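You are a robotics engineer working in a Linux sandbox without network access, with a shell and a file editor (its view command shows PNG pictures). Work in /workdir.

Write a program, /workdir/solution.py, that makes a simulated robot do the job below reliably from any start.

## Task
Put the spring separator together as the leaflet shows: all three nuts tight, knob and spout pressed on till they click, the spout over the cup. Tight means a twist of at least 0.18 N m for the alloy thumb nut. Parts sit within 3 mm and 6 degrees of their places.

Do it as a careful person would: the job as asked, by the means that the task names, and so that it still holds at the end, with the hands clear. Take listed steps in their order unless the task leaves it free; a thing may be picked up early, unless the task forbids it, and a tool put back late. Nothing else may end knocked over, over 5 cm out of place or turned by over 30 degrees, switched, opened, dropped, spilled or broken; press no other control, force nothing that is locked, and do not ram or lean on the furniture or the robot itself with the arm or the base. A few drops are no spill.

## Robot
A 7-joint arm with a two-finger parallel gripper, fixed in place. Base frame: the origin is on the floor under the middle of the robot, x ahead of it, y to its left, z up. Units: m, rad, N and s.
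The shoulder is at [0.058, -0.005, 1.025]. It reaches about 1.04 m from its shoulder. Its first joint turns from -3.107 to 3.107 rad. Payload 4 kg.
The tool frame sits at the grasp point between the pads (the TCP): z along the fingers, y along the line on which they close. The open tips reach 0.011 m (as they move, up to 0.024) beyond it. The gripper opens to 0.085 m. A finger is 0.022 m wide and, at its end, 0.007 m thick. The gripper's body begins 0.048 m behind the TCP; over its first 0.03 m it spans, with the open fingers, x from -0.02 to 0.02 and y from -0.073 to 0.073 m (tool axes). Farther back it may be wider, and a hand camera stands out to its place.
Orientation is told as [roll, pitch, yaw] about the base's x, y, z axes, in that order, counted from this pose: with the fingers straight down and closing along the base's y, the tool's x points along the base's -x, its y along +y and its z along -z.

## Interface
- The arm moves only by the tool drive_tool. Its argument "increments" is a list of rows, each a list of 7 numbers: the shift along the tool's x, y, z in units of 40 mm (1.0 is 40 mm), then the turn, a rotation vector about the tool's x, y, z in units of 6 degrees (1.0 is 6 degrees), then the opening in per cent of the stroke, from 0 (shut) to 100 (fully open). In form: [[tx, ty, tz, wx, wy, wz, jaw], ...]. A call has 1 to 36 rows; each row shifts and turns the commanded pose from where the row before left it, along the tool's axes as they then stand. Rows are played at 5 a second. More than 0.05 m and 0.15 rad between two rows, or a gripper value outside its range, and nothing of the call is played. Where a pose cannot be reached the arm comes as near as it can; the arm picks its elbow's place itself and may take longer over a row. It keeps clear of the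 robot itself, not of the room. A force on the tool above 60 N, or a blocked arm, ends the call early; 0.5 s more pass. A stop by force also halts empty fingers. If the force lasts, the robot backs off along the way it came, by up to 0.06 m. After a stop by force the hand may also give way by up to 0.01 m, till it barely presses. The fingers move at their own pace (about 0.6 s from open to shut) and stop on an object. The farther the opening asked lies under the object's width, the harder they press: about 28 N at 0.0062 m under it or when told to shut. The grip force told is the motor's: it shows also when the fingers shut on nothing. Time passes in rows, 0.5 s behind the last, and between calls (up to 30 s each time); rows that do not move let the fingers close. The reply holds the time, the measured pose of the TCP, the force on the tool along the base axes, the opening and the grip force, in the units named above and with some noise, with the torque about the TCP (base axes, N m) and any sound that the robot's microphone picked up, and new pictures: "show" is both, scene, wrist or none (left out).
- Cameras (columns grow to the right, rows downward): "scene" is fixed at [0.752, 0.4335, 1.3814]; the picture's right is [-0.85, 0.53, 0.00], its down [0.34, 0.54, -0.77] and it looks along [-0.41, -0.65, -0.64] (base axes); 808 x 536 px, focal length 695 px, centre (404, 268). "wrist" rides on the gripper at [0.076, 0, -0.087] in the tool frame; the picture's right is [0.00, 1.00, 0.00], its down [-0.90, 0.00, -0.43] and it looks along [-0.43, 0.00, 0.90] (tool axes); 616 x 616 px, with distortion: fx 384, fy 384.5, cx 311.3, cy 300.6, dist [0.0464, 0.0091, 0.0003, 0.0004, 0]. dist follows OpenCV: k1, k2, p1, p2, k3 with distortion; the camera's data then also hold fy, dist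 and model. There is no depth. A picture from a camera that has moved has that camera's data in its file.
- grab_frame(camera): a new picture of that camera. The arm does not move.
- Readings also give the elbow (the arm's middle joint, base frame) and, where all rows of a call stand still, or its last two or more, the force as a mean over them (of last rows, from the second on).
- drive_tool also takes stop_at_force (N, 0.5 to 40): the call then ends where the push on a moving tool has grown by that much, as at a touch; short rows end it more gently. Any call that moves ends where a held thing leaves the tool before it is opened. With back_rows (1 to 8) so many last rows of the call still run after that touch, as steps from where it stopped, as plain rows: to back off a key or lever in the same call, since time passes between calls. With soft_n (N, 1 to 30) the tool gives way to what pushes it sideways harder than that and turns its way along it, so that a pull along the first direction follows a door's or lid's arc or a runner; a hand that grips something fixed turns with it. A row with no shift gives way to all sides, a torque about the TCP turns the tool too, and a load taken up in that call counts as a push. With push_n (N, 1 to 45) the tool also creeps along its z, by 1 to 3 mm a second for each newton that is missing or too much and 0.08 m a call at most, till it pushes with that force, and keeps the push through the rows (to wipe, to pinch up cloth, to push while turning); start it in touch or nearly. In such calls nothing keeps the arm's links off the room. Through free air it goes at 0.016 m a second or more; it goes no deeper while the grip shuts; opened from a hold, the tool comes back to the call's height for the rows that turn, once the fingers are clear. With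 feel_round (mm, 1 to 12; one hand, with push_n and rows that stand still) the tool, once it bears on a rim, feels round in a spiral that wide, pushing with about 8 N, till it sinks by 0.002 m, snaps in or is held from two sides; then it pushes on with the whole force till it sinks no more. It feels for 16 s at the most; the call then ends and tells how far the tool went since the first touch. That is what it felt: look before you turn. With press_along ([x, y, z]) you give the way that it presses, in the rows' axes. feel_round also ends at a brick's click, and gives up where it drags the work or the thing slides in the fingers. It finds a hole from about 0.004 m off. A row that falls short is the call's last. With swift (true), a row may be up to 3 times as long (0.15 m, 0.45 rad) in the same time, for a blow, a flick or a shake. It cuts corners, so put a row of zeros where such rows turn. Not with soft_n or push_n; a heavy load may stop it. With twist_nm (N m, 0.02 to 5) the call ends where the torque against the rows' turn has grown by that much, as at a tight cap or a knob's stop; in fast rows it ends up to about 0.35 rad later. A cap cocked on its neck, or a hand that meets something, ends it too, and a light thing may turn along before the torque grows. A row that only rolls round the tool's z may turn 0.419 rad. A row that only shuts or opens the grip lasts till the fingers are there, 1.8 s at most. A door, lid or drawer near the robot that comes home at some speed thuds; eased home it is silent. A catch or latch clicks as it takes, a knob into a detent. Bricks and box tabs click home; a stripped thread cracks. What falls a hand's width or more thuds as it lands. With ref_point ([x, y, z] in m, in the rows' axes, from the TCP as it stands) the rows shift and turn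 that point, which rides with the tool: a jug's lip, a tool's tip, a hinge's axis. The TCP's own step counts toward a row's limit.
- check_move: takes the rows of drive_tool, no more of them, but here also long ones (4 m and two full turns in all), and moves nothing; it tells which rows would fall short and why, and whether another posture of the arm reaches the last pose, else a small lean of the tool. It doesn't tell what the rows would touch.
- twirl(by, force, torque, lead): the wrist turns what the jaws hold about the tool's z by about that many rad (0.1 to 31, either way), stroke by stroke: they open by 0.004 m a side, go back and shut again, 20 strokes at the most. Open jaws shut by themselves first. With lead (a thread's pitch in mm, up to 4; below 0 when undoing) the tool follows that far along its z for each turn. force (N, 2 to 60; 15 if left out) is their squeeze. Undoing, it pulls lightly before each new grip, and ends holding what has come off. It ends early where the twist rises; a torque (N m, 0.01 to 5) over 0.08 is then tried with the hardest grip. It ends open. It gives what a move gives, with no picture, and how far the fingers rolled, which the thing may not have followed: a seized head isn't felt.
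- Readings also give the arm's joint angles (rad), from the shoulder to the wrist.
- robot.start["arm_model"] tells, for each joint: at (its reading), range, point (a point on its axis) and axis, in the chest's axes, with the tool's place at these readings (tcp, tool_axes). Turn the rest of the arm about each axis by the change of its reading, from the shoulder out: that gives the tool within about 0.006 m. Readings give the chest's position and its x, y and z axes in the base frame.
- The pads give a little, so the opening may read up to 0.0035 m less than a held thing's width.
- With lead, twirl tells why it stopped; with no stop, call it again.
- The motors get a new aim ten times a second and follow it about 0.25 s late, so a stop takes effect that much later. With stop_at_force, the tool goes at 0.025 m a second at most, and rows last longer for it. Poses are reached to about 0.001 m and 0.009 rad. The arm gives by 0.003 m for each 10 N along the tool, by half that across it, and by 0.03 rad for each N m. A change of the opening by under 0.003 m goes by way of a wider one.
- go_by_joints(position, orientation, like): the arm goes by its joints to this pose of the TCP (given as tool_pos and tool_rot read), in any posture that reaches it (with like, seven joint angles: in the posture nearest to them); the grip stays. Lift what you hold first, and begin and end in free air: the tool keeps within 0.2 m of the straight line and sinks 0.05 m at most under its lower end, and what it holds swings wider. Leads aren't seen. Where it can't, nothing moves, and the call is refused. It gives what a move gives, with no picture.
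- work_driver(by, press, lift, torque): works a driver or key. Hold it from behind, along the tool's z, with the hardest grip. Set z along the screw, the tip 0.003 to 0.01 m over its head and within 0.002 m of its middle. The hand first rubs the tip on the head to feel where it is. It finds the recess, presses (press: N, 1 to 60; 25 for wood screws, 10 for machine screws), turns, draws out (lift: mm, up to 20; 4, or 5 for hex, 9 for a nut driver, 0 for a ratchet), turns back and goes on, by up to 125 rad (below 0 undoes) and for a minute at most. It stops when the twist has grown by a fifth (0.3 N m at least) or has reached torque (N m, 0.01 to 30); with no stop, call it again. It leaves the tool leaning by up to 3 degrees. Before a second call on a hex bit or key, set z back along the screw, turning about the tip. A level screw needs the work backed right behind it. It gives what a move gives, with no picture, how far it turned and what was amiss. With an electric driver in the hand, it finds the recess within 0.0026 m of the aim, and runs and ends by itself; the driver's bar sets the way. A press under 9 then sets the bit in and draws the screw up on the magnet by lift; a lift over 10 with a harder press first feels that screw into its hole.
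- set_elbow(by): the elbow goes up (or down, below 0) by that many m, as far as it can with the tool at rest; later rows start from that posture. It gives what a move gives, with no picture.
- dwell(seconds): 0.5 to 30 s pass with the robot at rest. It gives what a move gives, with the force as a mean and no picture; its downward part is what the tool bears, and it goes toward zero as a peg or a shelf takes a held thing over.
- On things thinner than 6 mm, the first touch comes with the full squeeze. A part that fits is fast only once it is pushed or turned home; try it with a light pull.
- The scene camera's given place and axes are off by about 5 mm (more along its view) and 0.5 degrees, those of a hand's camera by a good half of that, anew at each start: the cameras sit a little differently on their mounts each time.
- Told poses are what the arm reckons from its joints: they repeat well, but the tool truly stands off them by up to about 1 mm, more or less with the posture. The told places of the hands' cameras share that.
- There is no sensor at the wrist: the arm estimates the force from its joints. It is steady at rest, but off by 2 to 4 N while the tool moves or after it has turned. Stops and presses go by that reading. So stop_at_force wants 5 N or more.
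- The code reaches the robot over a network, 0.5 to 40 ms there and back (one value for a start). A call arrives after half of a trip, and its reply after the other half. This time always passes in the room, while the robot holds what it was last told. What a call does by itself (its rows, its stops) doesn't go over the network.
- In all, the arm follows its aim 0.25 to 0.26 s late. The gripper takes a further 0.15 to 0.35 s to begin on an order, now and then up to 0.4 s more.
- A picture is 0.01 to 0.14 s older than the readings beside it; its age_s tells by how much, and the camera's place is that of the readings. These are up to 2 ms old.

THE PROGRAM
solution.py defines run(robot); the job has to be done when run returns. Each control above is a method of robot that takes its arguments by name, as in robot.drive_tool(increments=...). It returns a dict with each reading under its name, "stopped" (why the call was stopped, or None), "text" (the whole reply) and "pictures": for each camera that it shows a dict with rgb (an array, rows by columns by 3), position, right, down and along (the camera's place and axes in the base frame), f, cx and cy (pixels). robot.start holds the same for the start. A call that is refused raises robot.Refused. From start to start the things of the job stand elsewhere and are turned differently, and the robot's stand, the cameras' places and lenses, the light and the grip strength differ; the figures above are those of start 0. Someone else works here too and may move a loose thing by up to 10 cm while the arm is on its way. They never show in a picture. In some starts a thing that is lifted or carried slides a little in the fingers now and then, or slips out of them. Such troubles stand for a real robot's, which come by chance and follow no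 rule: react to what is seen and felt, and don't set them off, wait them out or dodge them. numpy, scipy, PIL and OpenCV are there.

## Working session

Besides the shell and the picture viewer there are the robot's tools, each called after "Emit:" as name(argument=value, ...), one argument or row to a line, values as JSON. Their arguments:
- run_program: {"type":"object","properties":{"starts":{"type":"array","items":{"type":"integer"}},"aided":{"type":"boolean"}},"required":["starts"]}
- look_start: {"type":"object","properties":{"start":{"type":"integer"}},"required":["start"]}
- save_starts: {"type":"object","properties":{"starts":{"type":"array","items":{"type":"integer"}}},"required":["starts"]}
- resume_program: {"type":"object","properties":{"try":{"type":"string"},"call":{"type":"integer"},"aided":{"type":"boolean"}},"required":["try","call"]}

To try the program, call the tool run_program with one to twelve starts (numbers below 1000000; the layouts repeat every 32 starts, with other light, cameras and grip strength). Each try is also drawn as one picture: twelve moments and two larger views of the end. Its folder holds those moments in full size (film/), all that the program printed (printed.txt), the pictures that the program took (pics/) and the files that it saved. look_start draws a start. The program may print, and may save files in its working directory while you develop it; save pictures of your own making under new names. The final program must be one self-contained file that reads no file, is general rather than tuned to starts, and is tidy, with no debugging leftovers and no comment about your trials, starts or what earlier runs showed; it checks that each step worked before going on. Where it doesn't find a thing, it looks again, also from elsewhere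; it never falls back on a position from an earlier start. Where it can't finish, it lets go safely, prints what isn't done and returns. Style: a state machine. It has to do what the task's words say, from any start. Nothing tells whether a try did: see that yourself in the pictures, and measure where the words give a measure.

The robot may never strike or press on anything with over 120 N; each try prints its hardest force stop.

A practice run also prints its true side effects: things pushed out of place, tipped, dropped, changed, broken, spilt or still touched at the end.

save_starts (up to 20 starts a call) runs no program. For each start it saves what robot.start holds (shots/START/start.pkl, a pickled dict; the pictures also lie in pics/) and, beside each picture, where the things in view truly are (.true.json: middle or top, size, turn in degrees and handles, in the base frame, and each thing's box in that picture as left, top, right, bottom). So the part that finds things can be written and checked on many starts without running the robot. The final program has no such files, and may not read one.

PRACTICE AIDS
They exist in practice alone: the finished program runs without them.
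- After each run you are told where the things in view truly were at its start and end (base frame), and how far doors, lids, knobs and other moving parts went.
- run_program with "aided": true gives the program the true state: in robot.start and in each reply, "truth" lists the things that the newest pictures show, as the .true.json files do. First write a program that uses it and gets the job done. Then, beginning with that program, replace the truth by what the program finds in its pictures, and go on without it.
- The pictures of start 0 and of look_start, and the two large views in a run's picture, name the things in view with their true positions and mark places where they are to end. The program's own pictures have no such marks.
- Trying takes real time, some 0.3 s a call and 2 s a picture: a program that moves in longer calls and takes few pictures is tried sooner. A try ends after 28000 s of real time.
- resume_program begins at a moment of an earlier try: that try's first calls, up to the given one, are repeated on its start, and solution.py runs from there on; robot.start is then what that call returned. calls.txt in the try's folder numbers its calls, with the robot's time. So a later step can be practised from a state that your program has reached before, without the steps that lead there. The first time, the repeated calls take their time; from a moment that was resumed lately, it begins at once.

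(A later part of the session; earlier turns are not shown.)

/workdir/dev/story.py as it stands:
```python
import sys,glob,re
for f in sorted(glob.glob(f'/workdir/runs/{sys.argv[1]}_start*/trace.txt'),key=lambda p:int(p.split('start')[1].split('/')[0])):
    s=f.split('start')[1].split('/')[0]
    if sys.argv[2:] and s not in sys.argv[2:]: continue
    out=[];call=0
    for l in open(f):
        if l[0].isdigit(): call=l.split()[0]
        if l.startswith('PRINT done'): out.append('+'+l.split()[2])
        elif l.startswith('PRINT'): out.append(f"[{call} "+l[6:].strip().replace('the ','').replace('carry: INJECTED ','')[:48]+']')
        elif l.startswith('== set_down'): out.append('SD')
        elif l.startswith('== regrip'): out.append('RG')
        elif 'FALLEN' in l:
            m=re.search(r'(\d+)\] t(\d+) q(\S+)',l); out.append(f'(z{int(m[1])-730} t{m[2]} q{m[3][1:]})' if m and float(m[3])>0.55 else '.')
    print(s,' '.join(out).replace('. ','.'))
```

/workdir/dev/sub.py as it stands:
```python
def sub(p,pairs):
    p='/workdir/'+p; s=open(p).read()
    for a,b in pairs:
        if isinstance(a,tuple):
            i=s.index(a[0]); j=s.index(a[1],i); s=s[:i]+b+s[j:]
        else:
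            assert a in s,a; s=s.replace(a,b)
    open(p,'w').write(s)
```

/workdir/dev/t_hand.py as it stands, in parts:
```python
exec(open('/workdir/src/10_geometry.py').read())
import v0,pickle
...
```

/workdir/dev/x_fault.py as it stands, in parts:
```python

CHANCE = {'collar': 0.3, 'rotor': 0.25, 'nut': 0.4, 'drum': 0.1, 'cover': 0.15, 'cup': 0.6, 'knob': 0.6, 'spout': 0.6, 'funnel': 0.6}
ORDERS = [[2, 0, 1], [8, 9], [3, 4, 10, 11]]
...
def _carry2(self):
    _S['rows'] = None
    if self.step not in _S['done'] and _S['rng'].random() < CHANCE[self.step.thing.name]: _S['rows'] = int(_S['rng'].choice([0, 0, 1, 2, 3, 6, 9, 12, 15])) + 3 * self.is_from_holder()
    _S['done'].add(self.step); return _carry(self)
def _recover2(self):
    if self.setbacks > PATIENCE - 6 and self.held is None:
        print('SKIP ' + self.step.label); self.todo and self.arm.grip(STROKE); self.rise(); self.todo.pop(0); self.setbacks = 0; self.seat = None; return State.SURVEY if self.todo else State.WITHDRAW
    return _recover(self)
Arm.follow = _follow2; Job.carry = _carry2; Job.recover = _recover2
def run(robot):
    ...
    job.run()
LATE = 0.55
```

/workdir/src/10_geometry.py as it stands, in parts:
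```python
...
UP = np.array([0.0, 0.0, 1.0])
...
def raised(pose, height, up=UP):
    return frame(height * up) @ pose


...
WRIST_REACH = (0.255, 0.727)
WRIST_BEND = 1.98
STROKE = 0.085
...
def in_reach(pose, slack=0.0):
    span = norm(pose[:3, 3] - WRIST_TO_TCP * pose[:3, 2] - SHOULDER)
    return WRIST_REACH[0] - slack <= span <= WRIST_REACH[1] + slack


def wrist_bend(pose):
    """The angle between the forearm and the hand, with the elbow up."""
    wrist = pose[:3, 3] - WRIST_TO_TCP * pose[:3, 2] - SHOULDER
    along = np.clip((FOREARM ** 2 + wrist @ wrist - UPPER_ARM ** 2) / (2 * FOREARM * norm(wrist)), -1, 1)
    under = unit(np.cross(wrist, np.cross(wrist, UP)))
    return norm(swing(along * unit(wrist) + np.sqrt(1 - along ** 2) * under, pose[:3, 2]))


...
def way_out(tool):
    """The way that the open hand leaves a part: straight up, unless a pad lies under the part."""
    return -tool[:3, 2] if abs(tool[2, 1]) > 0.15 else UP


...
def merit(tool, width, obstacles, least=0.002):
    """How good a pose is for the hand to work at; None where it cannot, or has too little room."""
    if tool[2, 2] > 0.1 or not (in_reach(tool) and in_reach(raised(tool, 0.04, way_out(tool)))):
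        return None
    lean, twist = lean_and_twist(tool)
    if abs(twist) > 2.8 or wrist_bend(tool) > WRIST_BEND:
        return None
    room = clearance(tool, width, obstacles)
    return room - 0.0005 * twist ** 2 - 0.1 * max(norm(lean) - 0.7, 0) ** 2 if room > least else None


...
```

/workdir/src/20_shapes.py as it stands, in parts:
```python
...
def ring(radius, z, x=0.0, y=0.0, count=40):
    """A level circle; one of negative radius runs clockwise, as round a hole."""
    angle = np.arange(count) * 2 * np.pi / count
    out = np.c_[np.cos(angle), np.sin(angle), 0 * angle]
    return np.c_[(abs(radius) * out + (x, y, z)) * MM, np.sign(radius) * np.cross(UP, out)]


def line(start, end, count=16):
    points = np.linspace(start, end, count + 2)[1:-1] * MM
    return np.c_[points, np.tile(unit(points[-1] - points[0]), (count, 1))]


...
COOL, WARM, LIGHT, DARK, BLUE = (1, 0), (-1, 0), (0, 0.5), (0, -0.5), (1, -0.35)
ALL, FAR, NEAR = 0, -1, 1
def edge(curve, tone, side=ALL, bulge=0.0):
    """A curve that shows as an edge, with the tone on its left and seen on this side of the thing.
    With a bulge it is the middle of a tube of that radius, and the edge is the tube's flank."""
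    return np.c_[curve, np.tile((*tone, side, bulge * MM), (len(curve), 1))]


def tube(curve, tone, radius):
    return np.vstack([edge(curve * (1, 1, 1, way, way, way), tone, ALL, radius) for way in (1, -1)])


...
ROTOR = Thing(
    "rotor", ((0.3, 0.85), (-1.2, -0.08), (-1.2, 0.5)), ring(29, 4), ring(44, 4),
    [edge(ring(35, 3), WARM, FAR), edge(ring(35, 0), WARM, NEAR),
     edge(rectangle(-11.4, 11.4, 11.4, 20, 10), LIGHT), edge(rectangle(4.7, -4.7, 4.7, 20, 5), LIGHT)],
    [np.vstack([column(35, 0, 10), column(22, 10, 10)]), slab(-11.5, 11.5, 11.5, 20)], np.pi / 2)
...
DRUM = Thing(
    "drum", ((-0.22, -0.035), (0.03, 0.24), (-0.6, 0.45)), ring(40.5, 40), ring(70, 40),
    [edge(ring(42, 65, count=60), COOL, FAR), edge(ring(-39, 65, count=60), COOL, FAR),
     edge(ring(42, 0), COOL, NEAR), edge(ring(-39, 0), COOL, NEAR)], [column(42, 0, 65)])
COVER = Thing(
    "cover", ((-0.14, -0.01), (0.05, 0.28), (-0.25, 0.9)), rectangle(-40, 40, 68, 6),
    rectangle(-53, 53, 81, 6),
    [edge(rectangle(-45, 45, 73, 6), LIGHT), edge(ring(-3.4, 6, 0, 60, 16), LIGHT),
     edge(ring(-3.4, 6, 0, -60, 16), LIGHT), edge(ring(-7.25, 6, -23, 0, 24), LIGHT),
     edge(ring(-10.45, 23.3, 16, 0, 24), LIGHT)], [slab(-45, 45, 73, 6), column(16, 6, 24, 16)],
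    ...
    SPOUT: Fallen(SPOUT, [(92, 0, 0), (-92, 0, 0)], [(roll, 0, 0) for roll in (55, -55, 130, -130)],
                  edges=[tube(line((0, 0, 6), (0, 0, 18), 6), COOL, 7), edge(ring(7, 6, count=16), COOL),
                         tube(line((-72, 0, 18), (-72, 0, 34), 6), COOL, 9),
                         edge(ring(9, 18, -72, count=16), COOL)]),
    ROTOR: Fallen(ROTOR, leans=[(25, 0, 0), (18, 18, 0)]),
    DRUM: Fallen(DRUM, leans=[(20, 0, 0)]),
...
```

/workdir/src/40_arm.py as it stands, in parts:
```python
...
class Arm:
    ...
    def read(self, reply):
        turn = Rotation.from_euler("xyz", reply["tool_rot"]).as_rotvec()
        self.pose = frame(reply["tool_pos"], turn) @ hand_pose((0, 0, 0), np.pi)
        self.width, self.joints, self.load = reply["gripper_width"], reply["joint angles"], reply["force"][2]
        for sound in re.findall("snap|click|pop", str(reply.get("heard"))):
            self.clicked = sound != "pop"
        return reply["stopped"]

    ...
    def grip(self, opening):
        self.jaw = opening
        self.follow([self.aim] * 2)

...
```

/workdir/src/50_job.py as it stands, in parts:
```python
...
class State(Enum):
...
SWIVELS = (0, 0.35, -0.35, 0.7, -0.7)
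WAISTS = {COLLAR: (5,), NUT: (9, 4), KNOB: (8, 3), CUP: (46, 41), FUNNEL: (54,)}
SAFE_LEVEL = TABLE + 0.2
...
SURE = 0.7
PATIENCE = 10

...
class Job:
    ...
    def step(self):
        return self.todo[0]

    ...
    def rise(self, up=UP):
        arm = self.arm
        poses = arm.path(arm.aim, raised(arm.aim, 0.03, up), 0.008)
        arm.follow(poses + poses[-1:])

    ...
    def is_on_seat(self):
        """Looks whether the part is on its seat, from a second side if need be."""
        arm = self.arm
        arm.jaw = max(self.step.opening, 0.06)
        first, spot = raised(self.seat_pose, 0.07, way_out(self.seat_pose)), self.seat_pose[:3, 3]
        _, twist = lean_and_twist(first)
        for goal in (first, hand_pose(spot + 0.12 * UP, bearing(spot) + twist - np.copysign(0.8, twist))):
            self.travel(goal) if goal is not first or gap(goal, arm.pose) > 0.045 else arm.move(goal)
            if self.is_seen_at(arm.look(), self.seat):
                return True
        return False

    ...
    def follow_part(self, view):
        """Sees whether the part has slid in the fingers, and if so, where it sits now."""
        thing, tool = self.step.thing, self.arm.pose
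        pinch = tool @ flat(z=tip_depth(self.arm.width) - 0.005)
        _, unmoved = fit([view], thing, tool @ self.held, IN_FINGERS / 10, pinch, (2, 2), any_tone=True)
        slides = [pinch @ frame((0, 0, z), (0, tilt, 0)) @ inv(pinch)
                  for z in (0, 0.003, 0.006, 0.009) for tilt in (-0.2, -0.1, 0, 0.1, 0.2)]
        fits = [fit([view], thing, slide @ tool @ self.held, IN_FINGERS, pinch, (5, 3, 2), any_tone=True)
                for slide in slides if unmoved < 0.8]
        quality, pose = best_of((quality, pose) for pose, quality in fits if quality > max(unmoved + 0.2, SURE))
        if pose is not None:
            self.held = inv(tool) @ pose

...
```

View /workdir/dev/a.png

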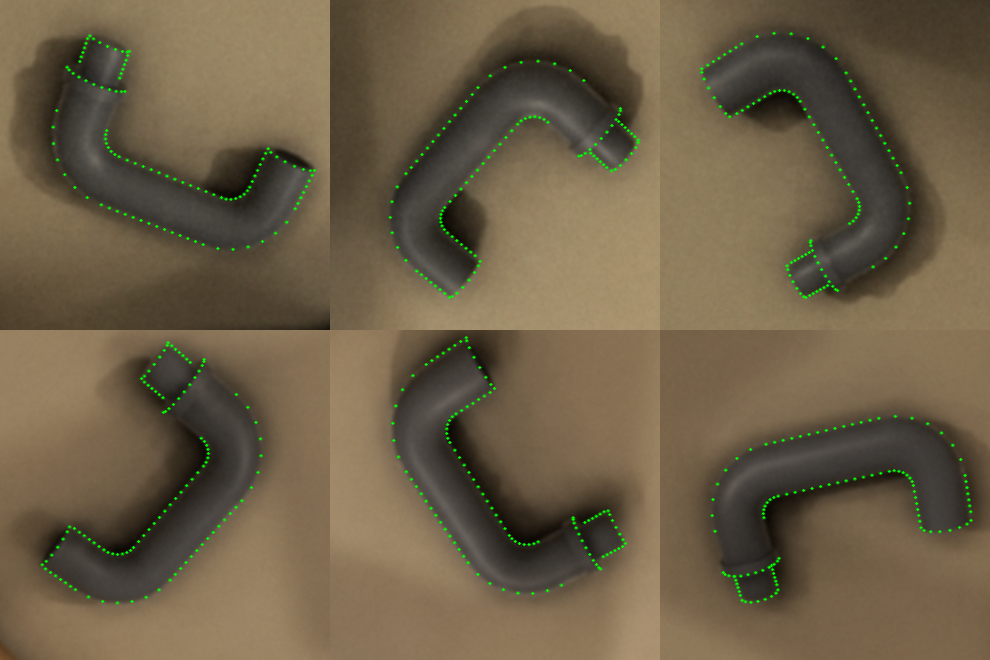

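```bash
cd /workdir && cat > /tmp/e.py <<'E'
exec(open('dev/sub.py').read())
sub('src/10_geometry.py',[('''    return WRIST_REACH[0] - slack <= span <= WRIST_REACH[1] + slack
''','''    return (WRIST_REACH[0] - slack <= span <= WRIST_REACH[1] + slack
            and wrist_bend(pose) <= WRIST_BEND + 10 * slack)
'''),('if abs(twist) > 2.8 or wrist_bend(tool) > WRIST_BEND:','if abs(twist) > 2.8:')])
sub('src/20_shapes.py',[(('                  edges=[tube(line((0, 0, 6)','    ROTOR: Fallen'),'''                  edges=[tube(line((0, 0, 7.2), (0, 0, 18), 6), COOL, 7),
                         tube(line((-72, 0, 19.2), (-72, 0, 34), 6), COOL, 9),
                         edge(ring(7, 7.2, count=16), COOL, NEAR),
                         edge(ring(9, 19.2, -72, count=16), COOL, NEAR)]),
''')])
sub('src/50_job.py',[('FUNNEL: (54,)}','FUNNEL: (53, 50, 47)}'),('PATIENCE = 10','PATIENCE = 12'),
('''        arm.jaw = max(self.step.opening, 0.06)
        first, spot = raised(self.seat_pose, 0.07, way_out(self.seat_pose)), self.seat_pose[:3, 3]
''','''        arm.jaw = max(self.step.opening, 0.06 if out is UP else 0)
        first, spot = raised(self.seat_pose, 0.07, out), self.seat_pose[:3, 3]
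'''),('''        """Looks whether the part is on its seat, from a second side if need be."""
        arm = self.arm
''','''        """Looks whether the part is on its seat, from a second side if need be."""
        arm, out = self.arm, way_out(self.seat_pose)
'''),
('''        """Sees whether the part has slid in the fingers, and if so, where it sits now."""
        thing, tool = self.step.thing, self.arm.pose
''','''        """Sees whether a part that hangs between the pads has slid, and if so, where it sits now."""
        thing, tool = self.step.thing, self.arm.pose
        if abs(tool[2, 1]) > 0.8:
            return
''')])
sub('dev/x_fault.py',[("PATIENCE - 6 and","PATIENCE - 5 and"),("'drum': 0.1,","'drum': 0.15,"),("'cup': 0.6, 'knob': 0.6, 'spout': 0.6, 'funnel': 0.6","'cup': 0.5, 'knob': 0.4, 'spout': 0.6, 'funnel': 0.5"),("'nut': 0.4","'nut': 0.6"),("LATE = 0.55","LATE = 0.3"),("'cover': 0.15","'cover': 0.3"),("'rotor': 0.25","'rotor': 0.4"),
("self.todo and self.arm.grip(STROKE); self.rise();","self.arm.grip(STROKE); self.rise()\n        if self.step.thing in (DRUM, COVER): return State.WITHDRAW\n        pass;"),
("[0, 0, 1, 2, 3, 6, 9, 12, 15]","[0, 1, 2, 3, 4, 6, 8, 10, 12, 15, 18]")])
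E
python /tmp/e.py; ./mk.sh fast dev/x_fault.py; cd dev; timeout 500 python t_plan.py | tail -5
```

```text
27 1 s cup 0.06 10/10, knob 0.30 10/8
28 1 s collar 0.24 10/6, cup 0.12 10/10, knob 0.30 10/8
29 1 s cup 0.12 9/10, knob 0.30 10/8
30 1 s cup 0.30 10/10, knob 0.30 10/8, spout 0.18 10/10, funnel 0.06 10/10
31 1 s cup 0.18 10/10, knob 0.30 10/8
```

Emit:
run_program(
  starts=[0,2,3,5,7,10,13,16,24,28],
  aided=true,
)

```text
start 0: the program ran to its end; ended at 1069 s after 550 calls; force stops 0; side effects: none; picture: runs/021_start0/film.png
truly, at the start (base frame, m): brass collar middle [0.393, -0.021, 0.735], turned 81.0 degrees; orange rotor middle [0.51, 0.029, 0.74], turned -111.0 degrees; clear drum middle [0.587, -0.05, 0.762], turned 49.0 degrees; white drum cover middle [0.245, -0.378, 0.742], turned 45.0 degrees; yellow inlet funnel middle [0.484, -0.4, 0.761], turned 32.0 degrees; red catch cup middle [0.677, -0.145, 0.761], turned 79.0 degrees; alloy thumb nut middle [0.37, -0.137, 0.737], turned 55.0 degrees; alloy thumb nut middle [0.367, -0.217, 0.737], turned 74.0 degrees; alloy thumb nut middle [0.224, -0.171, 0.737], turned -50.0 degrees; grey outlet spout middle [0.39, -0.459, 0.765], turned -58.0 degrees; black speed knob middle [0.322, -0.268, 0.739], turned 121.0 degrees
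truly, at the end (base frame, m): orange rotor middle [0.548, -0.209, 0.812], turned -45.0 degrees; clear drum middle [0.548, -0.21, 0.824], turned 49.0 degrees; white drum cover middle [0.548, -0.209, 0.869], turned -135.0 degrees; yellow inlet funnel middle [0.56, -0.22, 0.89], turned 47.0 degrees; red catch cup middle [0.481, -0.141, 0.773], turned -119.0 degrees; alloy thumb nut middle [0.59, -0.166, 0.876], turned 60.0 degrees; alloy thumb nut middle [0.548, -0.209, 0.836], turned 180.0 degrees; alloy thumb nut middle [0.505, -0.251, 0.876], turned -41.0 degrees; grey outlet spout middle [0.506, -0.167, 0.88], turned -135.0 degrees; black speed knob middle [0.44, -0.175, 0.752], turned -179.0 degrees; blue separator base middle [0.521, -0.182, 0.803], turned -135.0 degrees; spring separator leaflet middle [0.697, -0.483, 0.863], turned -130.0 degrees; funnel and spout holder middle [0.425, -0.438, 0.739], turned -148.0 degrees

start 2: the program ran to its end; ended at 1105 s after 477 calls; force stops 0; side effects: none; picture: runs/021_start2/film.png
truly, at the start (base frame, m): brass collar middle [0.662, 0.385, 0.735], turned 74.0 degrees; orange rotor middle [0.459, 0.343, 0.74], turned 168.0 degrees; clear drum middle [0.558, 0.384, 0.762], turned -1.0 degrees; white drum cover middle [0.648, -0.15, 0.742], turned 166.0 degrees; yellow inlet funnel middle [0.789, 0.047, 0.761], turned 93.0 degrees; red catch cup middle [0.776, 0.324, 0.761], turned -174.0 degrees; alloy thumb nut middle [0.49, 0.056, 0.737], turned -140.0 degrees; alloy thumb nut middle [0.614, 0.053, 0.737], turned -96.0 degrees; alloy thumb nut middle [0.636, 0.304, 0.737], turned 14.0 degrees; grey outlet spout middle [0.795, -0.064, 0.765], turned 3.0 degrees; black speed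 knob middle [0.463, -0.005, 0.739], turned -16.0 degrees
truly, at the end (base frame, m): brass collar middle [0.662, 0.385, 0.735], turned 74.0 degrees; orange rotor middle [0.459, 0.343, 0.74], turned 168.0 degrees; clear drum middle [0.685, 0.19, 0.824], turned -1.0 degrees; white drum cover middle [0.685, 0.191, 0.869], turned -90.0 degrees; yellow inlet funnel middle [0.771, 0.152, 0.749], turned 23.0 degrees; red catch cup middle [0.591, 0.19, 0.773], turned 171.0 degrees; alloy thumb nut middle [0.49, 0.056, 0.737], turned -129.0 degrees; alloy thumb nut middle [0.685, 0.25, 0.876], turned -94.0 degrees; alloy thumb nut middle [0.685, 0.13, 0.876], turned -27.0 degrees; grey outlet spout middle [0.626, 0.191, 0.88], turned -90.0 degrees; black speed knob middle [0.585, 0.137, 0.752], turned -29.0 degrees; blue separator base middle [0.647, 0.19, 0.803], turned -90.0 degrees; spring separator leaflet middle [0.943, 0.137, 0.863], turned -92.0 degrees; funnel and spout holder middle [0.792, -0.024, 0.739], turned -87.0 degrees

start 3: the program ran to its end; ended at 675 s after 420 calls; force stops 0; side effects: none; picture: runs/021_start3/film.png
truly, at the start (base frame, m): brass collar middle [0.432, 0.278, 0.735], turned -25.0 degrees; orange rotor middle [0.478, 0.407, 0.74], turned -173.0 degrees; clear drum middle [0.608, 0.402, 0.762], turned -116.0 degrees; white drum cover middle [0.634, 0.007, 0.742], turned 80.0 degrees; yellow inlet funnel middle [0.736, 0.095, 0.761], turned 90.0 degrees; red catch cup middle [0.77, 0.429, 0.761], turned -129.0 degrees; alloy thumb nut middle [0.749, 0.179, 0.737], turned 112.0 degrees; alloy thumb nut middle [0.491, 0.004, 0.737], turned 44.0 degrees; alloy thumb nut middle [0.41, 0.101, 0.737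], turned 33.0 degrees; grey outlet spout middle [0.737, -0.016, 0.765], turned 0.0 degrees; black speed knob middle [0.475, -0.073, 0.739], turned 50.0 degrees
truly, at the end (base frame, m): orange rotor middle [0.635, 0.24, 0.812], turned -90.0 degrees; clear drum middle [0.635, 0.241, 0.824], turned -115.0 degrees; white drum cover middle [0.635, 0.24, 0.869], turned -90.0 degrees; yellow inlet funnel middle [0.651, 0.239, 0.89], turned 90.0 degrees; red catch cup middle [0.541, 0.24, 0.773], turned -129.0 degrees; alloy thumb nut middle [0.635, 0.24, 0.836], turned 111.0 degrees; alloy thumb nut middle [0.635, 0.18, 0.876], turned 63.0 degrees; alloy thumb nut middle [0.635, 0.3, 0.876], turned 47.0 degrees; grey outlet spout middle [0.576, 0.24, 0.88], turned -90.0 degrees; black speed knob middle [0.535, 0.187, 0.752], turned 122.0 degrees; blue separator base middle [0.597, 0.24, 0.803], turned -90.0 degrees; spring separator leaflet middle [0.938, 0.146, 0.863], turned -77.0 degrees; funnel and spout holder middle [0.737, 0.025, 0.739], turned -90.0 degrees

start 5: the program crashed; ended at 1887 s after 805 calls; force stops 0; side effects: none; picture: runs/021_start5/film.png
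truly, at the start (base frame, m): brass collar middle [0.346, 0.298, 0.735], turned -97.0 degrees; orange rotor middle [0.447, 0.471, 0.74], turned 42.0 degrees; clear drum middle [0.601, 0.482, 0.762], turned 105.0 degrees; white drum cover middle [0.547, -0.103, 0.742], turned 135.0 degrees; yellow inlet funnel middle [0.686, 0.147, 0.761], turned 89.0 degrees; red catch cup middle [0.672, 0.298, 0.761], turned 140.0 degrees; alloy thumb nut middle [0.346, 0.121, 0.737], turned -76.0 degrees; alloy thumb nut middle [0.493, 0.367, 0.737], turned 162.0 degrees; alloy thumb nut middle [0.335, -0.093, 0.737], turned 21.0 degrees; grey outlet spout middle [0.685, 0.036, 0.765], turned -1.0 degrees; black speed knob middle [0.367, 0.204, 0.739], turned -93.0 degrees; funnel and spout holder middle [0.686, 0.077, 0.739], turned -91.0 degrees; blue separator base middle [0.497, 0.24, 0.803], turned -90.0 degrees
truly, at the end (base frame, m): orange rotor middle [0.534, 0.241, 0.812], turned 90.0 degrees; clear drum middle [0.535, 0.241, 0.824], turned 91.0 degrees; white drum cover middle [0.535, 0.241, 0.869], turned -90.0 degrees; yellow inlet funnel middle [0.686, 0.15, 0.762], turned 88.0 degrees; red catch cup middle [0.441, 0.24, 0.773], turned 124.0 degrees; alloy thumb nut middle [0.535, 0.3, 0.876], turned 76.0 degrees; alloy thumb nut middle [0.535, 0.24, 0.836], turned 133.0 degrees; alloy thumb nut middle [0.535, 0.18, 0.876], turned -142.0 degrees; grey outlet spout middle [0.721, 0.075, 0.752], turned 179.0 degrees; black speed knob middle [0.435, 0.187, 0.752], turned 161.0 degrees; blue separator base middle [0.497, 0.24, 0.803], turned -90.0 degrees; funnel and spout holder middle [0.686, 0.077, 0.739], turned -91.0 degrees; spring separator leaflet middle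 [0.846, 0.257, 0.863], turned -90.0 degrees
Traceback (most recent call last):
  File "solution.py", line 1771, in run
    job.run()
    ~~~~~~~^^
  File "solution.py", line 1088, in run
    state = getattr(self, state.name.lower())()
  File "solution.py", line 1721, in g
    held = self.held; _TAG[0] = name; _w('==', name, self.todo[0].label if self.todo else '', 'call', _N[0]); r = f(self)
                                                                                                                  ~^^^^^^
  File "solution.py", line 1483, in locate
    self.travel(hover)
    ~~~~~~~~~~~^^^^^^^
  File "solution.py", line 1299, in travel
    arm.move(at_least(goal, level))
    ~~~~~~~~^^^^^^^^^^^^^^^^^^^^^^^
  File "solution.py", line 833, in move
    stop = self.follow(poses + poses[-1:])
  File "solution.py", line 1753, in _follow2
    return _follow(self, poses, **k)
  File "solution.py", line 806, in follow
    stop = self.read(self.robot.drive_tool(increments=rows, **options))
                     ~~~~~~~~~~~~~~~~~~~~~^^^^^^^^^^^^^^^^^^^^^^^^^^^^
  File "solution.py", line 1682, in call
    if _N[0] > 1100 or _tm.time() - s.t0 > (2400 if NO_TWIRL else 4500): raise SystemError('watchdog')
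                                                                         ^^^^^^^^^^^^^^^^^^^^^^^^^^^^^
SystemError: watchdog

start 7: the program ran to its end; ended at 980 s after 555 calls; force stops 0; side effects: none; picture: runs/021_start7/film.png
truly, at the start (base frame, m): brass collar middle [0.558, 0.092, 0.735], turned -39.0 degrees; orange rotor middle [0.475, 0.437, 0.74], turned -80.0 degrees; clear drum middle [0.602, 0.418, 0.762], turned -120.0 degrees; white drum cover middle [0.54, -0.081, 0.742], turned -138.0 degrees; yellow inlet funnel middle [0.75, 0.108, 0.761], turned 91.0 degrees; red catch cup middle [0.818, 0.469, 0.761], turned -99.0 degrees; alloy thumb nut middle [0.673, 0.082, 0.737], turned -126.0 degrees; alloy thumb nut middle [0.499, 0.153, 0.737], turned 4.0 degrees; alloy thumb nut middle [0.477, 0.04, 0.737], turned 150.0 degrees; grey outlet spout middle [0.751, -0.003, 0.765], turned 1.0 degrees; black speed knob middle [0.46, 0.28, 0.739], turned 170.0 degrees; funnel and spout holder middle [0.75, 0.038, 0.739], turned -89.0 degrees; blue separator base middle [0.647, 0.24, 0.803], turned -90.0 degrees
truly, at the end (base frame, m): orange rotor middle [0.685, 0.24, 0.812], turned 0.0 degrees; clear drum middle [0.685, 0.241, 0.824], turned -119.0 degrees; white drum cover middle [0.685, 0.24, 0.869], turned -90.0 degrees; yellow inlet funnel middle [0.701, 0.24, 0.89], turned 117.0 degrees; red catch cup middle [0.59, 0.241, 0.773], turned -4.0 degrees; alloy thumb nut middle [0.685, 0.24, 0.836], turned -145.0 degrees; alloy thumb nut middle [0.685, 0.3, 0.876], turned 14.0 degrees; alloy thumb nut middle [0.685, 0.18, 0.876], turned 165.0 degrees; grey outlet spout middle [0.626, 0.24, 0.88], turned -90.0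 degrees; black speed knob middle [0.585, 0.187, 0.752], turned -161.0 degrees; blue separator base middle [0.647, 0.24, 0.803], turned -90.0 degrees; funnel and spout holder middle [0.75, 0.038, 0.739], turned -89.0 degrees; spring separator leaflet middle [0.987, 0.144, 0.863], turned -103.0 degrees

start 10: the program ran to its end; ended at 1061 s after 555 calls; force stops 0; side effects: none; picture: runs/021_start10/film.png
truly, at the start (base frame, m): brass collar middle [0.472, 0.24, 0.735], turned 13.0 degrees; orange rotor middle [0.438, 0.387, 0.74], turned -10.0 degrees; clear drum middle [0.604, 0.43, 0.762], turned 164.0 degrees; white drum cover middle [0.609, -0.032, 0.742], turned -82.0 degrees; yellow inlet funnel middle [0.744, 0.08, 0.761], turned 89.0 degrees; red catch cup middle [0.76, 0.275, 0.761], turned -90.0 degrees; alloy thumb nut middle [0.487, -0.026, 0.737], turned 5.0 degrees; alloy thumb nut middle [0.744, 0.151, 0.737], turned 105.0 degrees; alloy thumb nut middle [0.467, 0.168, 0.737], turned 151.0 degrees; grey outlet spout middle [0.742, -0.031, 0.765], turned -1.0 degrees; black speed knob middle [0.535, 0.107, 0.739], turned -59.0 degrees; funnel and spout holder middle [0.743, 0.01, 0.739], turned -91.0 degrees; blue separator base middle [0.597, 0.24, 0.803], turned -90.0 degrees
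truly, at the end (base frame, m): orange rotor middle [0.635, 0.241, 0.812], turned 0.0 degrees; clear drum middle [0.636, 0.24, 0.824], turned 162.0 degrees; white drum cover middle [0.635, 0.241, 0.869], turned -90.0 degrees; yellow inlet funnel middle [0.651, 0.241, 0.89], turned 92.0 degrees; red catch cup middle [0.541, 0.241, 0.773], turned -75.0 degrees; alloy thumb nut middle [0.635, 0.18, 0.876], turned 31.0 degrees; alloy thumb nut middle [0.635, 0.24, 0.836], turned -165.0 degrees; alloy thumb nut middle [0.635, 0.3, 0.876], turned 163.0 degrees; grey outlet spout middle [0.576, 0.24, 0.88], turned -90.0 degrees; black speed knob middle [0.535, 0.187, 0.752], turned -14.0 degrees; blue separator base middle [0.597, 0.24, 0.803], turned -90.0 degrees; spring separator leaflet middle [0.943, 0.219, 0.863], turned -81.0 degrees; funnel and spout holder middle [0.743, 0.009, 0.739], turned -91.0 degrees

start 13: the program crashed; ended at 1551 s after 498 calls; force stops 0; side effects: sep funnel is still touched; picture: runs/021_start13/film.png
truly, at the start (base frame, m): brass collar middle [0.46, 0.005, 0.735], turned -153.0 degrees; orange rotor middle [0.386, 0.308, 0.74], turned -111.0 degrees; clear drum middle [0.7, 0.42, 0.762], turned -132.0 degrees; white drum cover middle [0.5, -0.135, 0.742], turned -49.0 degrees; yellow inlet funnel middle [0.715, 0.192, 0.761], turned 84.0 degrees; red catch cup middle [0.408, 0.445, 0.761], turned -91.0 degrees; alloy thumb nut middle [0.565, 0.397, 0.737], turned -40.0 degrees; alloy thumb nut middle [0.533, 0.109, 0.737], turned -31.0 degrees; alloy thumb nut middle [0.601, 0.086, 0.737], turned -121.0 degrees; grey outlet spout middle [0.704, 0.081, 0.765], turned -6.0 degrees; black speed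 knob middle [0.461, 0.121, 0.739], turned -34.0 degrees; red barrel tray middle [0.665, -0.455, 0.735], turned -90.0 degrees
truly, at the end (base frame, m): brass collar middle [0.46, 0.005, 0.735], turned -153.0 degrees; orange rotor middle [0.386, 0.308, 0.74], turned -111.0 degrees; clear drum middle [0.585, 0.24, 0.824], turned -133.0 degrees; white drum cover middle [0.585, 0.24, 0.869], turned -90.0 degrees; yellow inlet funnel middle [0.601, 0.24, 0.89], turned 99.0 degrees; red catch cup middle [0.489, 0.239, 0.773], turned -100.0 degrees; alloy thumb nut middle [0.565, 0.397, 0.737], turned -40.0 degrees; alloy thumb nut middle [0.533, 0.109, 0.737], turned -31.0 degrees; alloy thumb nut middle [0.601, 0.086, 0.737], turned -121.0 degrees; grey outlet spout middle [0.654, 0.143, 0.753], turned -4.0 degrees; black speed knob middle [0.485, 0.187, 0.752], turned 12.0 degrees; blue separator base middle [0.547, 0.24, 0.803], turned -90.0 degrees; funnel and spout holder middle [0.708, 0.122, 0.739], turned -96.0 degrees; spring separator leaflet middle [0.885, 0.218, 0.863], turned -93.0 degrees
Traceback (most recent call last):
  File "solution.py", line 1771, in run
    job.run()
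    ~~~~~~~^^
  File "solution.py", line 1088, in run
    state = getattr(self, state.name.lower())()
  File "solution.py", line 1721, in g
    held = self.held; _TAG[0] = name; _w('==', name, self.todo[0].label if self.todo else '', 'call', _N[0]); r = f(self)
                                                                                                                  ~^^^^^^
  File "solution.py", line 1593, in release
    self.let_go()
    ~~~~~~~~~~~^^
  File "solution.py", line 1405, in let_go
    arm.grip(max(arm.jaw, self.step.opening))
    ~~~~~~~~^^^^^^^^^^^^^^^^^^^^^^^^^^^^^^^^^
  File "solution.py", line 892, in grip
    self.follow([self.aim] * 2)
    ~~~~~~~~~~~^^^^^^^^^^^^^^^^
  File "solution.py", line 1753, in _follow2
    return _follow(self, poses, **k)
  File "solution.py", line 806, in follow
    stop = self.read(self.robot.drive_tool(increments=rows, **options))
                     ~~~~~~~~~~~~~~~~~~~~~^^^^^^^^^^^^^^^^^^^^^^^^^^^^
  File "solution.py", line 1682, in call
    if _N[0] > 1100 or _tm.time() - s.t0 > (2400 if NO_TWIRL else 4500): raise SystemError('watchdog')
                                                                         ^^^^^^^^^^^^^^^^^^^^^^^^^^^^^
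SystemError: watchdog

start 16: the program ran to its end; ended at 1164 s after 584 calls; force stops 0; side effects: none; picture: runs/021_start16/film.png
truly, at the start (base frame, m): brass collar middle [0.583, 0.32, 0.735], turned 82.0 degrees; orange rotor middle [0.321, 0.078, 0.74], turned -76.0 degrees; clear drum middle [0.449, 0.239, 0.762], turned 71.0 degrees; white drum cover middle [0.374, -0.213, 0.742], turned -76.0 degrees; yellow inlet funnel middle [0.537, -0.061, 0.761], turned 83.0 degrees; red catch cup middle [0.644, 0.057, 0.761], turned -9.0 degrees; alloy thumb nut middle [0.456, -0.021, 0.737], turned -165.0 degrees; alloy thumb nut middle [0.31, 0.302, 0.737], turned -105.0 degrees; alloy thumb nut middle [0.601, 0.222, 0.737], turned 55.0 degrees; grey outlet spout middle [0.524, -0.171, 0.765], turned -7.0 degrees; black speed knob middle [0.282, -0.127, 0.739], turned -34.0 degrees; blue separator base middle [0.497, 0.09, 0.803], turned -90.0 degrees; spring separator leaflet middle [0.842, 0.043, 0.863], turned -106.0 degrees; funnel and spout holder middle [0.529, -0.131, 0.739], turned -97.0 degrees
truly, at the end (base frame, m): orange rotor middle [0.535, 0.091, 0.812], turned 0.0 degrees; clear drum middle [0.536, 0.091, 0.824], turned 86.0 degrees; white drum cover middle [0.535, 0.09, 0.869], turned -90.0 degrees; yellow inlet funnel middle [0.551, 0.091, 0.89], turned 44.0 degrees; red catch cup middle [0.439, 0.09, 0.773], turned -60.0 degrees; alloy thumb nut middle [0.535, 0.03, 0.876], turned 135.0 degrees; alloy thumb nut middle [0.535, 0.15, 0.876], turned -146.0 degrees; alloy thumb nut middle [0.535, 0.09, 0.836], turned 70.0 degrees; grey outlet spout middle [0.476, 0.09, 0.88], turned -89.0 degrees; black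 speed knob middle [0.435, 0.037, 0.752], turned -124.0 degrees; blue separator base middle [0.497, 0.09, 0.803], turned -90.0 degrees; spring separator leaflet middle [0.842, 0.043, 0.863], turned -106.0 degrees; funnel and spout holder middle [0.528, -0.131, 0.739], turned -97.0 degrees

start 24: the program ran to its end; ended at 965 s after 526 calls; force stops 0; side effects: none; picture: runs/021_start24/film.png
truly, at the start (base frame, m): brass collar middle [0.499, -0.015, 0.735], turned -123.0 degrees; orange rotor middle [0.608, 0.38, 0.74], turned 98.0 degrees; clear drum middle [0.361, 0.257, 0.762], turned 59.0 degrees; white drum cover middle [0.421, -0.203, 0.742], turned 120.0 degrees; yellow inlet funnel middle [0.591, -0.019, 0.761], turned 123.0 degrees; red catch cup middle [0.702, 0.333, 0.761], turned -48.0 degrees; alloy thumb nut middle [0.381, 0.068, 0.737], turned 179.0 degrees; alloy thumb nut middle [0.572, 0.297, 0.737], turned 147.0 degrees; alloy thumb nut middle [0.359, -0.007, 0.737], turned 66.0 degrees; grey outlet spout middle [0.652, -0.112, 0.765], turned 33.0 degrees; black speed knob middle [0.582, -0.217, 0.739], turned -166.0 degrees; blue separator base middle [0.547, 0.14, 0.803], turned -90.0 degrees; funnel and spout holder middle [0.63, -0.078, 0.739], turned -57.0 degrees
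truly, at the end (base frame, m): orange rotor middle [0.585, 0.14, 0.812], turned -179.0 degrees; clear drum middle [0.586, 0.141, 0.824], turned 61.0 degrees; white drum cover middle [0.585, 0.139, 0.869], turned -90.0 degrees; yellow inlet funnel middle [0.601, 0.139, 0.89], turned 140.0 degrees; red catch cup middle [0.489, 0.14, 0.773], turned -62.0 degrees; alloy thumb nut middle [0.585, 0.2, 0.876], turned 180.0 degrees; alloy thumb nut middle [0.585, 0.14, 0.836], turned 147.0 degrees; alloy thumb nut middle [0.585, 0.08, 0.876], turned 147.0 degrees; grey outlet spout middle [0.526, 0.139, 0.88], turned -90.0 degrees; black speed knob middle [0.485, 0.087, 0.752], turned -58.0 degrees; blue separator base middle [0.547, 0.14, 0.803], turned -90.0 degrees; spring separator leaflet middle [0.901, 0.101, 0.863], turned -100.0 degrees; funnel and spout holder middle [0.63, -0.078, 0.739], turned -57.0 degrees

start 28: the program crashed; ended at 1866 s after 845 calls; force stops 0; side effects: sep collar on the floor; picture: runs/021_start28/film.png
truly, at the start (base frame, m): brass collar middle [0.736, 0.395, 0.735], turned 161.0 degrees; orange rotor middle [0.497, 0.386, 0.74], turned 94.0 degrees; clear drum middle [0.621, 0.287, 0.762], turned -76.0 degrees; white drum cover middle [0.592, -0.058, 0.742], turned -112.0 degrees; yellow inlet funnel middle [0.738, 0.013, 0.761], turned 89.0 degrees; red catch cup middle [0.747, 0.268, 0.761], turned -176.0 degrees; alloy thumb nut middle [0.604, -0.227, 0.737], turned -60.0 degrees; alloy thumb nut middle [0.463, 0.157, 0.737], turned -115.0 degrees; alloy thumb nut middle [0.448, -0.037, 0.737], turned 91.0 degrees; grey outlet spout middle [0.736, -0.098, 0.765], turned -1.0 degrees; black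 speed knob middle [0.413, 0.045, 0.739], turned 133.0 degrees; blue separator base middle [0.598, 0.14, 0.803], turned -90.0 degrees
truly, at the end (base frame, m): orange rotor middle [0.635, 0.14, 0.802], turned 180.0 degrees; clear drum middle [0.634, 0.139, 0.824], turned -62.0 degrees; white drum cover middle [0.635, 0.139, 0.869], turned -90.0 degrees; yellow inlet funnel middle [0.738, 0.013, 0.761], turned 89.0 degrees; red catch cup middle [0.541, 0.14, 0.773], turned 168.0 degrees; alloy thumb nut middle [0.635, 0.08, 0.876], turned -19.0 degrees; alloy thumb nut middle [0.635, 0.2, 0.876], turned 106.0 degrees; grey outlet spout middle [0.56, 0.17, 0.809], turned -139.0 degrees; spring separator leaflet middle [0.928, 0.171, 0.863], turned -102.0 degrees; blue separator base middle [0.597, 0.14, 0.803], turned -90.0 degrees
Traceback (most recent call last):
  File "solution.py", line 1771, in run
    job.run()
    ~~~~~~~^^
  File "solution.py", line 1088, in run
    state = getattr(self, state.name.lower())()
  File "solution.py", line 1721, in g
    held = self.held; _TAG[0] = name; _w('==', name, self.todo[0].label if self.todo else '', 'call', _N[0]); r = f(self)
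                                                                                                                  ~^^^^^^
  File "solution.py", line 1503, in examine
    part, quality = self.look_round(spot)
                    ~~~~~~~~~~~~~~~^^^^^^
  File "solution.py", line 1343, in look_round
    arm.move(pose) if views else self.travel(pose)
                                 ~~~~~~~~~~~^^^^^^
  File "solution.py", line 1298, in travel
    arm.move(at_least(arm.aim, level))
    ~~~~~~~~^^^^^^^^^^^^^^^^^^^^^^^^^^
  File "solution.py", line 833, in move
    stop = self.follow(poses + poses[-1:])
  File "solution.py", line 1753, in _follow2
    return _follow(self, poses, **k)
  File "solution.py", line 806, in follow
    stop = self.read(self.robot.drive_tool(increments=rows, **options))
                     ~~~~~~~~~~~~~~~~~~~~~^^^^^^^^^^^^^^^^^^^^^^^^^^^^
  File "solution.py", line 1682, in call
    if _N[0] > 1100 or _tm.time() - s.t0 > (2400 if NO_TWIRL else 4500): raise SystemError('watchdog')
                                                                         ^^^^^^^^^^^^^^^^^^^^^^^^^^^^^
SystemError: watchdog
```

```bash
cd /workdir; python dev/story.py 021 | sed -E 's/Not done: collar on spindle, rotor on spindle, n/END/g'
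```

```text
0 [34 DROP collar] (z4 t1 q.88) +collar [100 DROP rotor] (z8 t0 q.96) +rotor [168 DROP nut] (z9 t40 q.90) SD (z6 t1 q.87) +nut +drum +cover (z6 t1 q.87) +nut (z6 t0 q.87) SD (z6 t0 q.91) +nut RG +left [408 DROP cup] (z22 t85 q.86) (z22 t85 q.91) +cup +knob +spout +funnel [550 The separator is put together.]
2 +cup [59 DROP knob] (z10 t1 q.88) +knob +drum +cover [178 DROP spout] .(z25 t75 q.83) (z24 t73 q.83) +spout [259 DROP funnel] (z19 t65 q.71) [289 examine: hand cannot get at funnel] (z19 t65 q.69) [298 examine: hand cannot get at funnel] (z18 t65 q.71) [307 examine: hand cannot get at funnel] (z18 t65 q.70) [316 examine: hand cannot get at funnel] (z18 t65 q.70) [327 examine: hand cannot get at funnel] (z18 t65 q.71) [336 examine: hand cannot get at funnel] (z18 t65 q.70) [345 examine: hand cannot get at funnel] [345 SKIP funnel in cover] +nut [402 DROP nut] (z6 t5 q.83) SD (z7 t0 q.86) +nut [477 END]
3 [34 DROP collar] (z5 t0 q.87) +collar +rotor +nut +drum +cover +nut [219 DROP nut] (z7 t1 q.86) +nut RG +left +cup [321 DROP knob] (z10 t1 q.89) +knob +spout +funnel [420 The separator is put together.]
5 +collar +rotor +nut +drum [132 DROP cover] (z7 t0 q.97) +cover [192 grasp: nut is not between fingers] SD [233 DROP nut] (z13 t90 q.80) SD (z6 t0 q.89) +nut (z6 t0 q.91) [334 DROP nut] (z8 t180 q.86) SD (z12 t89 q.83) SD (z6 t0 q.90) +nut RG +left +cup [479 DROP knob] (z8 t180 q.95) SD (z11 t88 q.94) SD (z10 t1 q.94) +knob [589 DROP spout] ......(z20 t141 q.85) (z20 t141 q.84) [678 examine: hand cannot get at spout] (z19 t141 q.84) [687 examine: hand cannot get at spout] (z20 t142 q.85) [698 examine: hand cannot get at spout] (z19 t141 q.83) [707 examine: hand cannot get at spout] (z19 t141 q.83) [718 examine: hand cannot get at spout] (z20 t141 q.86) [727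 examine: hand cannot get at spout] (z19 t141 q.85) [738 examine: hand cannot get at spout] [738 SKIP spout in cover] [759 locate: funnel is not where it was] [784 locate: funnel is not where it was]
7 [29 grasp: collar is not between fingers] [35 locate: collar is not where it was] [70 DROP collar] ..(z17 t1 q.79) SD (z4 t1 q.91) +collar +rotor [203 DROP nut] (z6 t1 q.82) +nut +drum +cover (z6 t0 q.91) +nut (z7 t0 q.91) +nut RG +left SD [400 DROP cup] (z21 t85 q.84) +cup +knob +spout [532 DROP funnel] +funnel [555 The separator is put together.]
10 +collar +rotor +nut +drum +cover [163 DROP nut] (z7 t1 q.88) +nut (z7 t2 q.84) [232 grasp: nut is not in fingers] (z7 t0 q.90) (z7 t1 q.88) [262 DROP nut] (z7 t0 q.89) +nut RG +left +cup +knob [384 DROP spout] (z9 t91 q.91) (z10 t92 q.91) SD (z10 t91 q.89) +spout [473 locate: funnel is not where it was] [495 locate: funnel is not where it was] (z32 t10 q.82) (z33 t10 q.81) +funnel [555 The separator is put together.]
13 [36 DROP cup] (z24 t0 q.64) +cup +knob [121 grasp: drum is not between fingers] [127 locate: drum is not where it was] +drum +cover [215 DROP spout] ............[340 examine: spout is not to be found] (z27 t14 q.56) ...........[459 examine: spout is not to be found] [459 SKIP spout in cover]
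16 +collar +rotor [84 DROP nut] (z7 t7 q.82) +nut +drum [171 DROP cover] (z8 t0 q.98) +cover (z9 t180 q.85) SD (z7 t1 q.87) +nut (z13 t89 q.77) SD (z7 t0 q.88) [329 DROP nut] RG +nut RG +left [384 DROP cup] (z21 t85 q.84) SD (z23 t0 q.69) +cup +knob +spout [531 DROP funnel] (z32 t0 q.67) +funnel [582 The separator is put together.]
24 +collar +rotor +nut +drum +cover +nut [180 DROP nut] (z8 t180 q.83) SD (z13 t90 q.72) SD (z7 t0 q.91) +nut RG +left [306 DROP cup] (z24 t0 q.69) +cup [376 DROP knob] (z10 t2 q.88) +knob [442 DROP spout] (z10 t92 q.95) (z10 t92 q.93) +spout +funnel [526 The separator is put together.]
28 [34 OFF TABLE] [34 DROP collar] [34 SKIP collar on spindle] [80 inspect: rotor is not on its seat] [106 locate: rotor is not to be seen] (z71 t0 q.87) RG [147 regrip: rotor is not in fingers] (z71 t0 q.87) RG [189 regrip: rotor is not in fingers] (z71 t0 q.87) RG [229 regrip: rotor is not in fingers] (z71 t0 q.88) RG [271 regrip: rotor is not in fingers] (z71 t0 q.87) RG [311 regrip: rotor is not in fingers] (z72 t0 q.88) RG [352 regrip: rotor is not in fingers] [352 SKIP rotor on spindle] [386 DROP nut] (z7 t0 q.88) +nut +drum +cover (z7 t1 q.86) +nut (z7 t0 q.88) +nut RG +left [573 DROP cup] (z23 t0 q.71) +cup [638 DROP knob] (z10 t1 q.90) +knob [700 DROP spout] (z21 t53 q.84) (z20 t52 q.73) [778 inspect: spout is not on its seat] .....
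```

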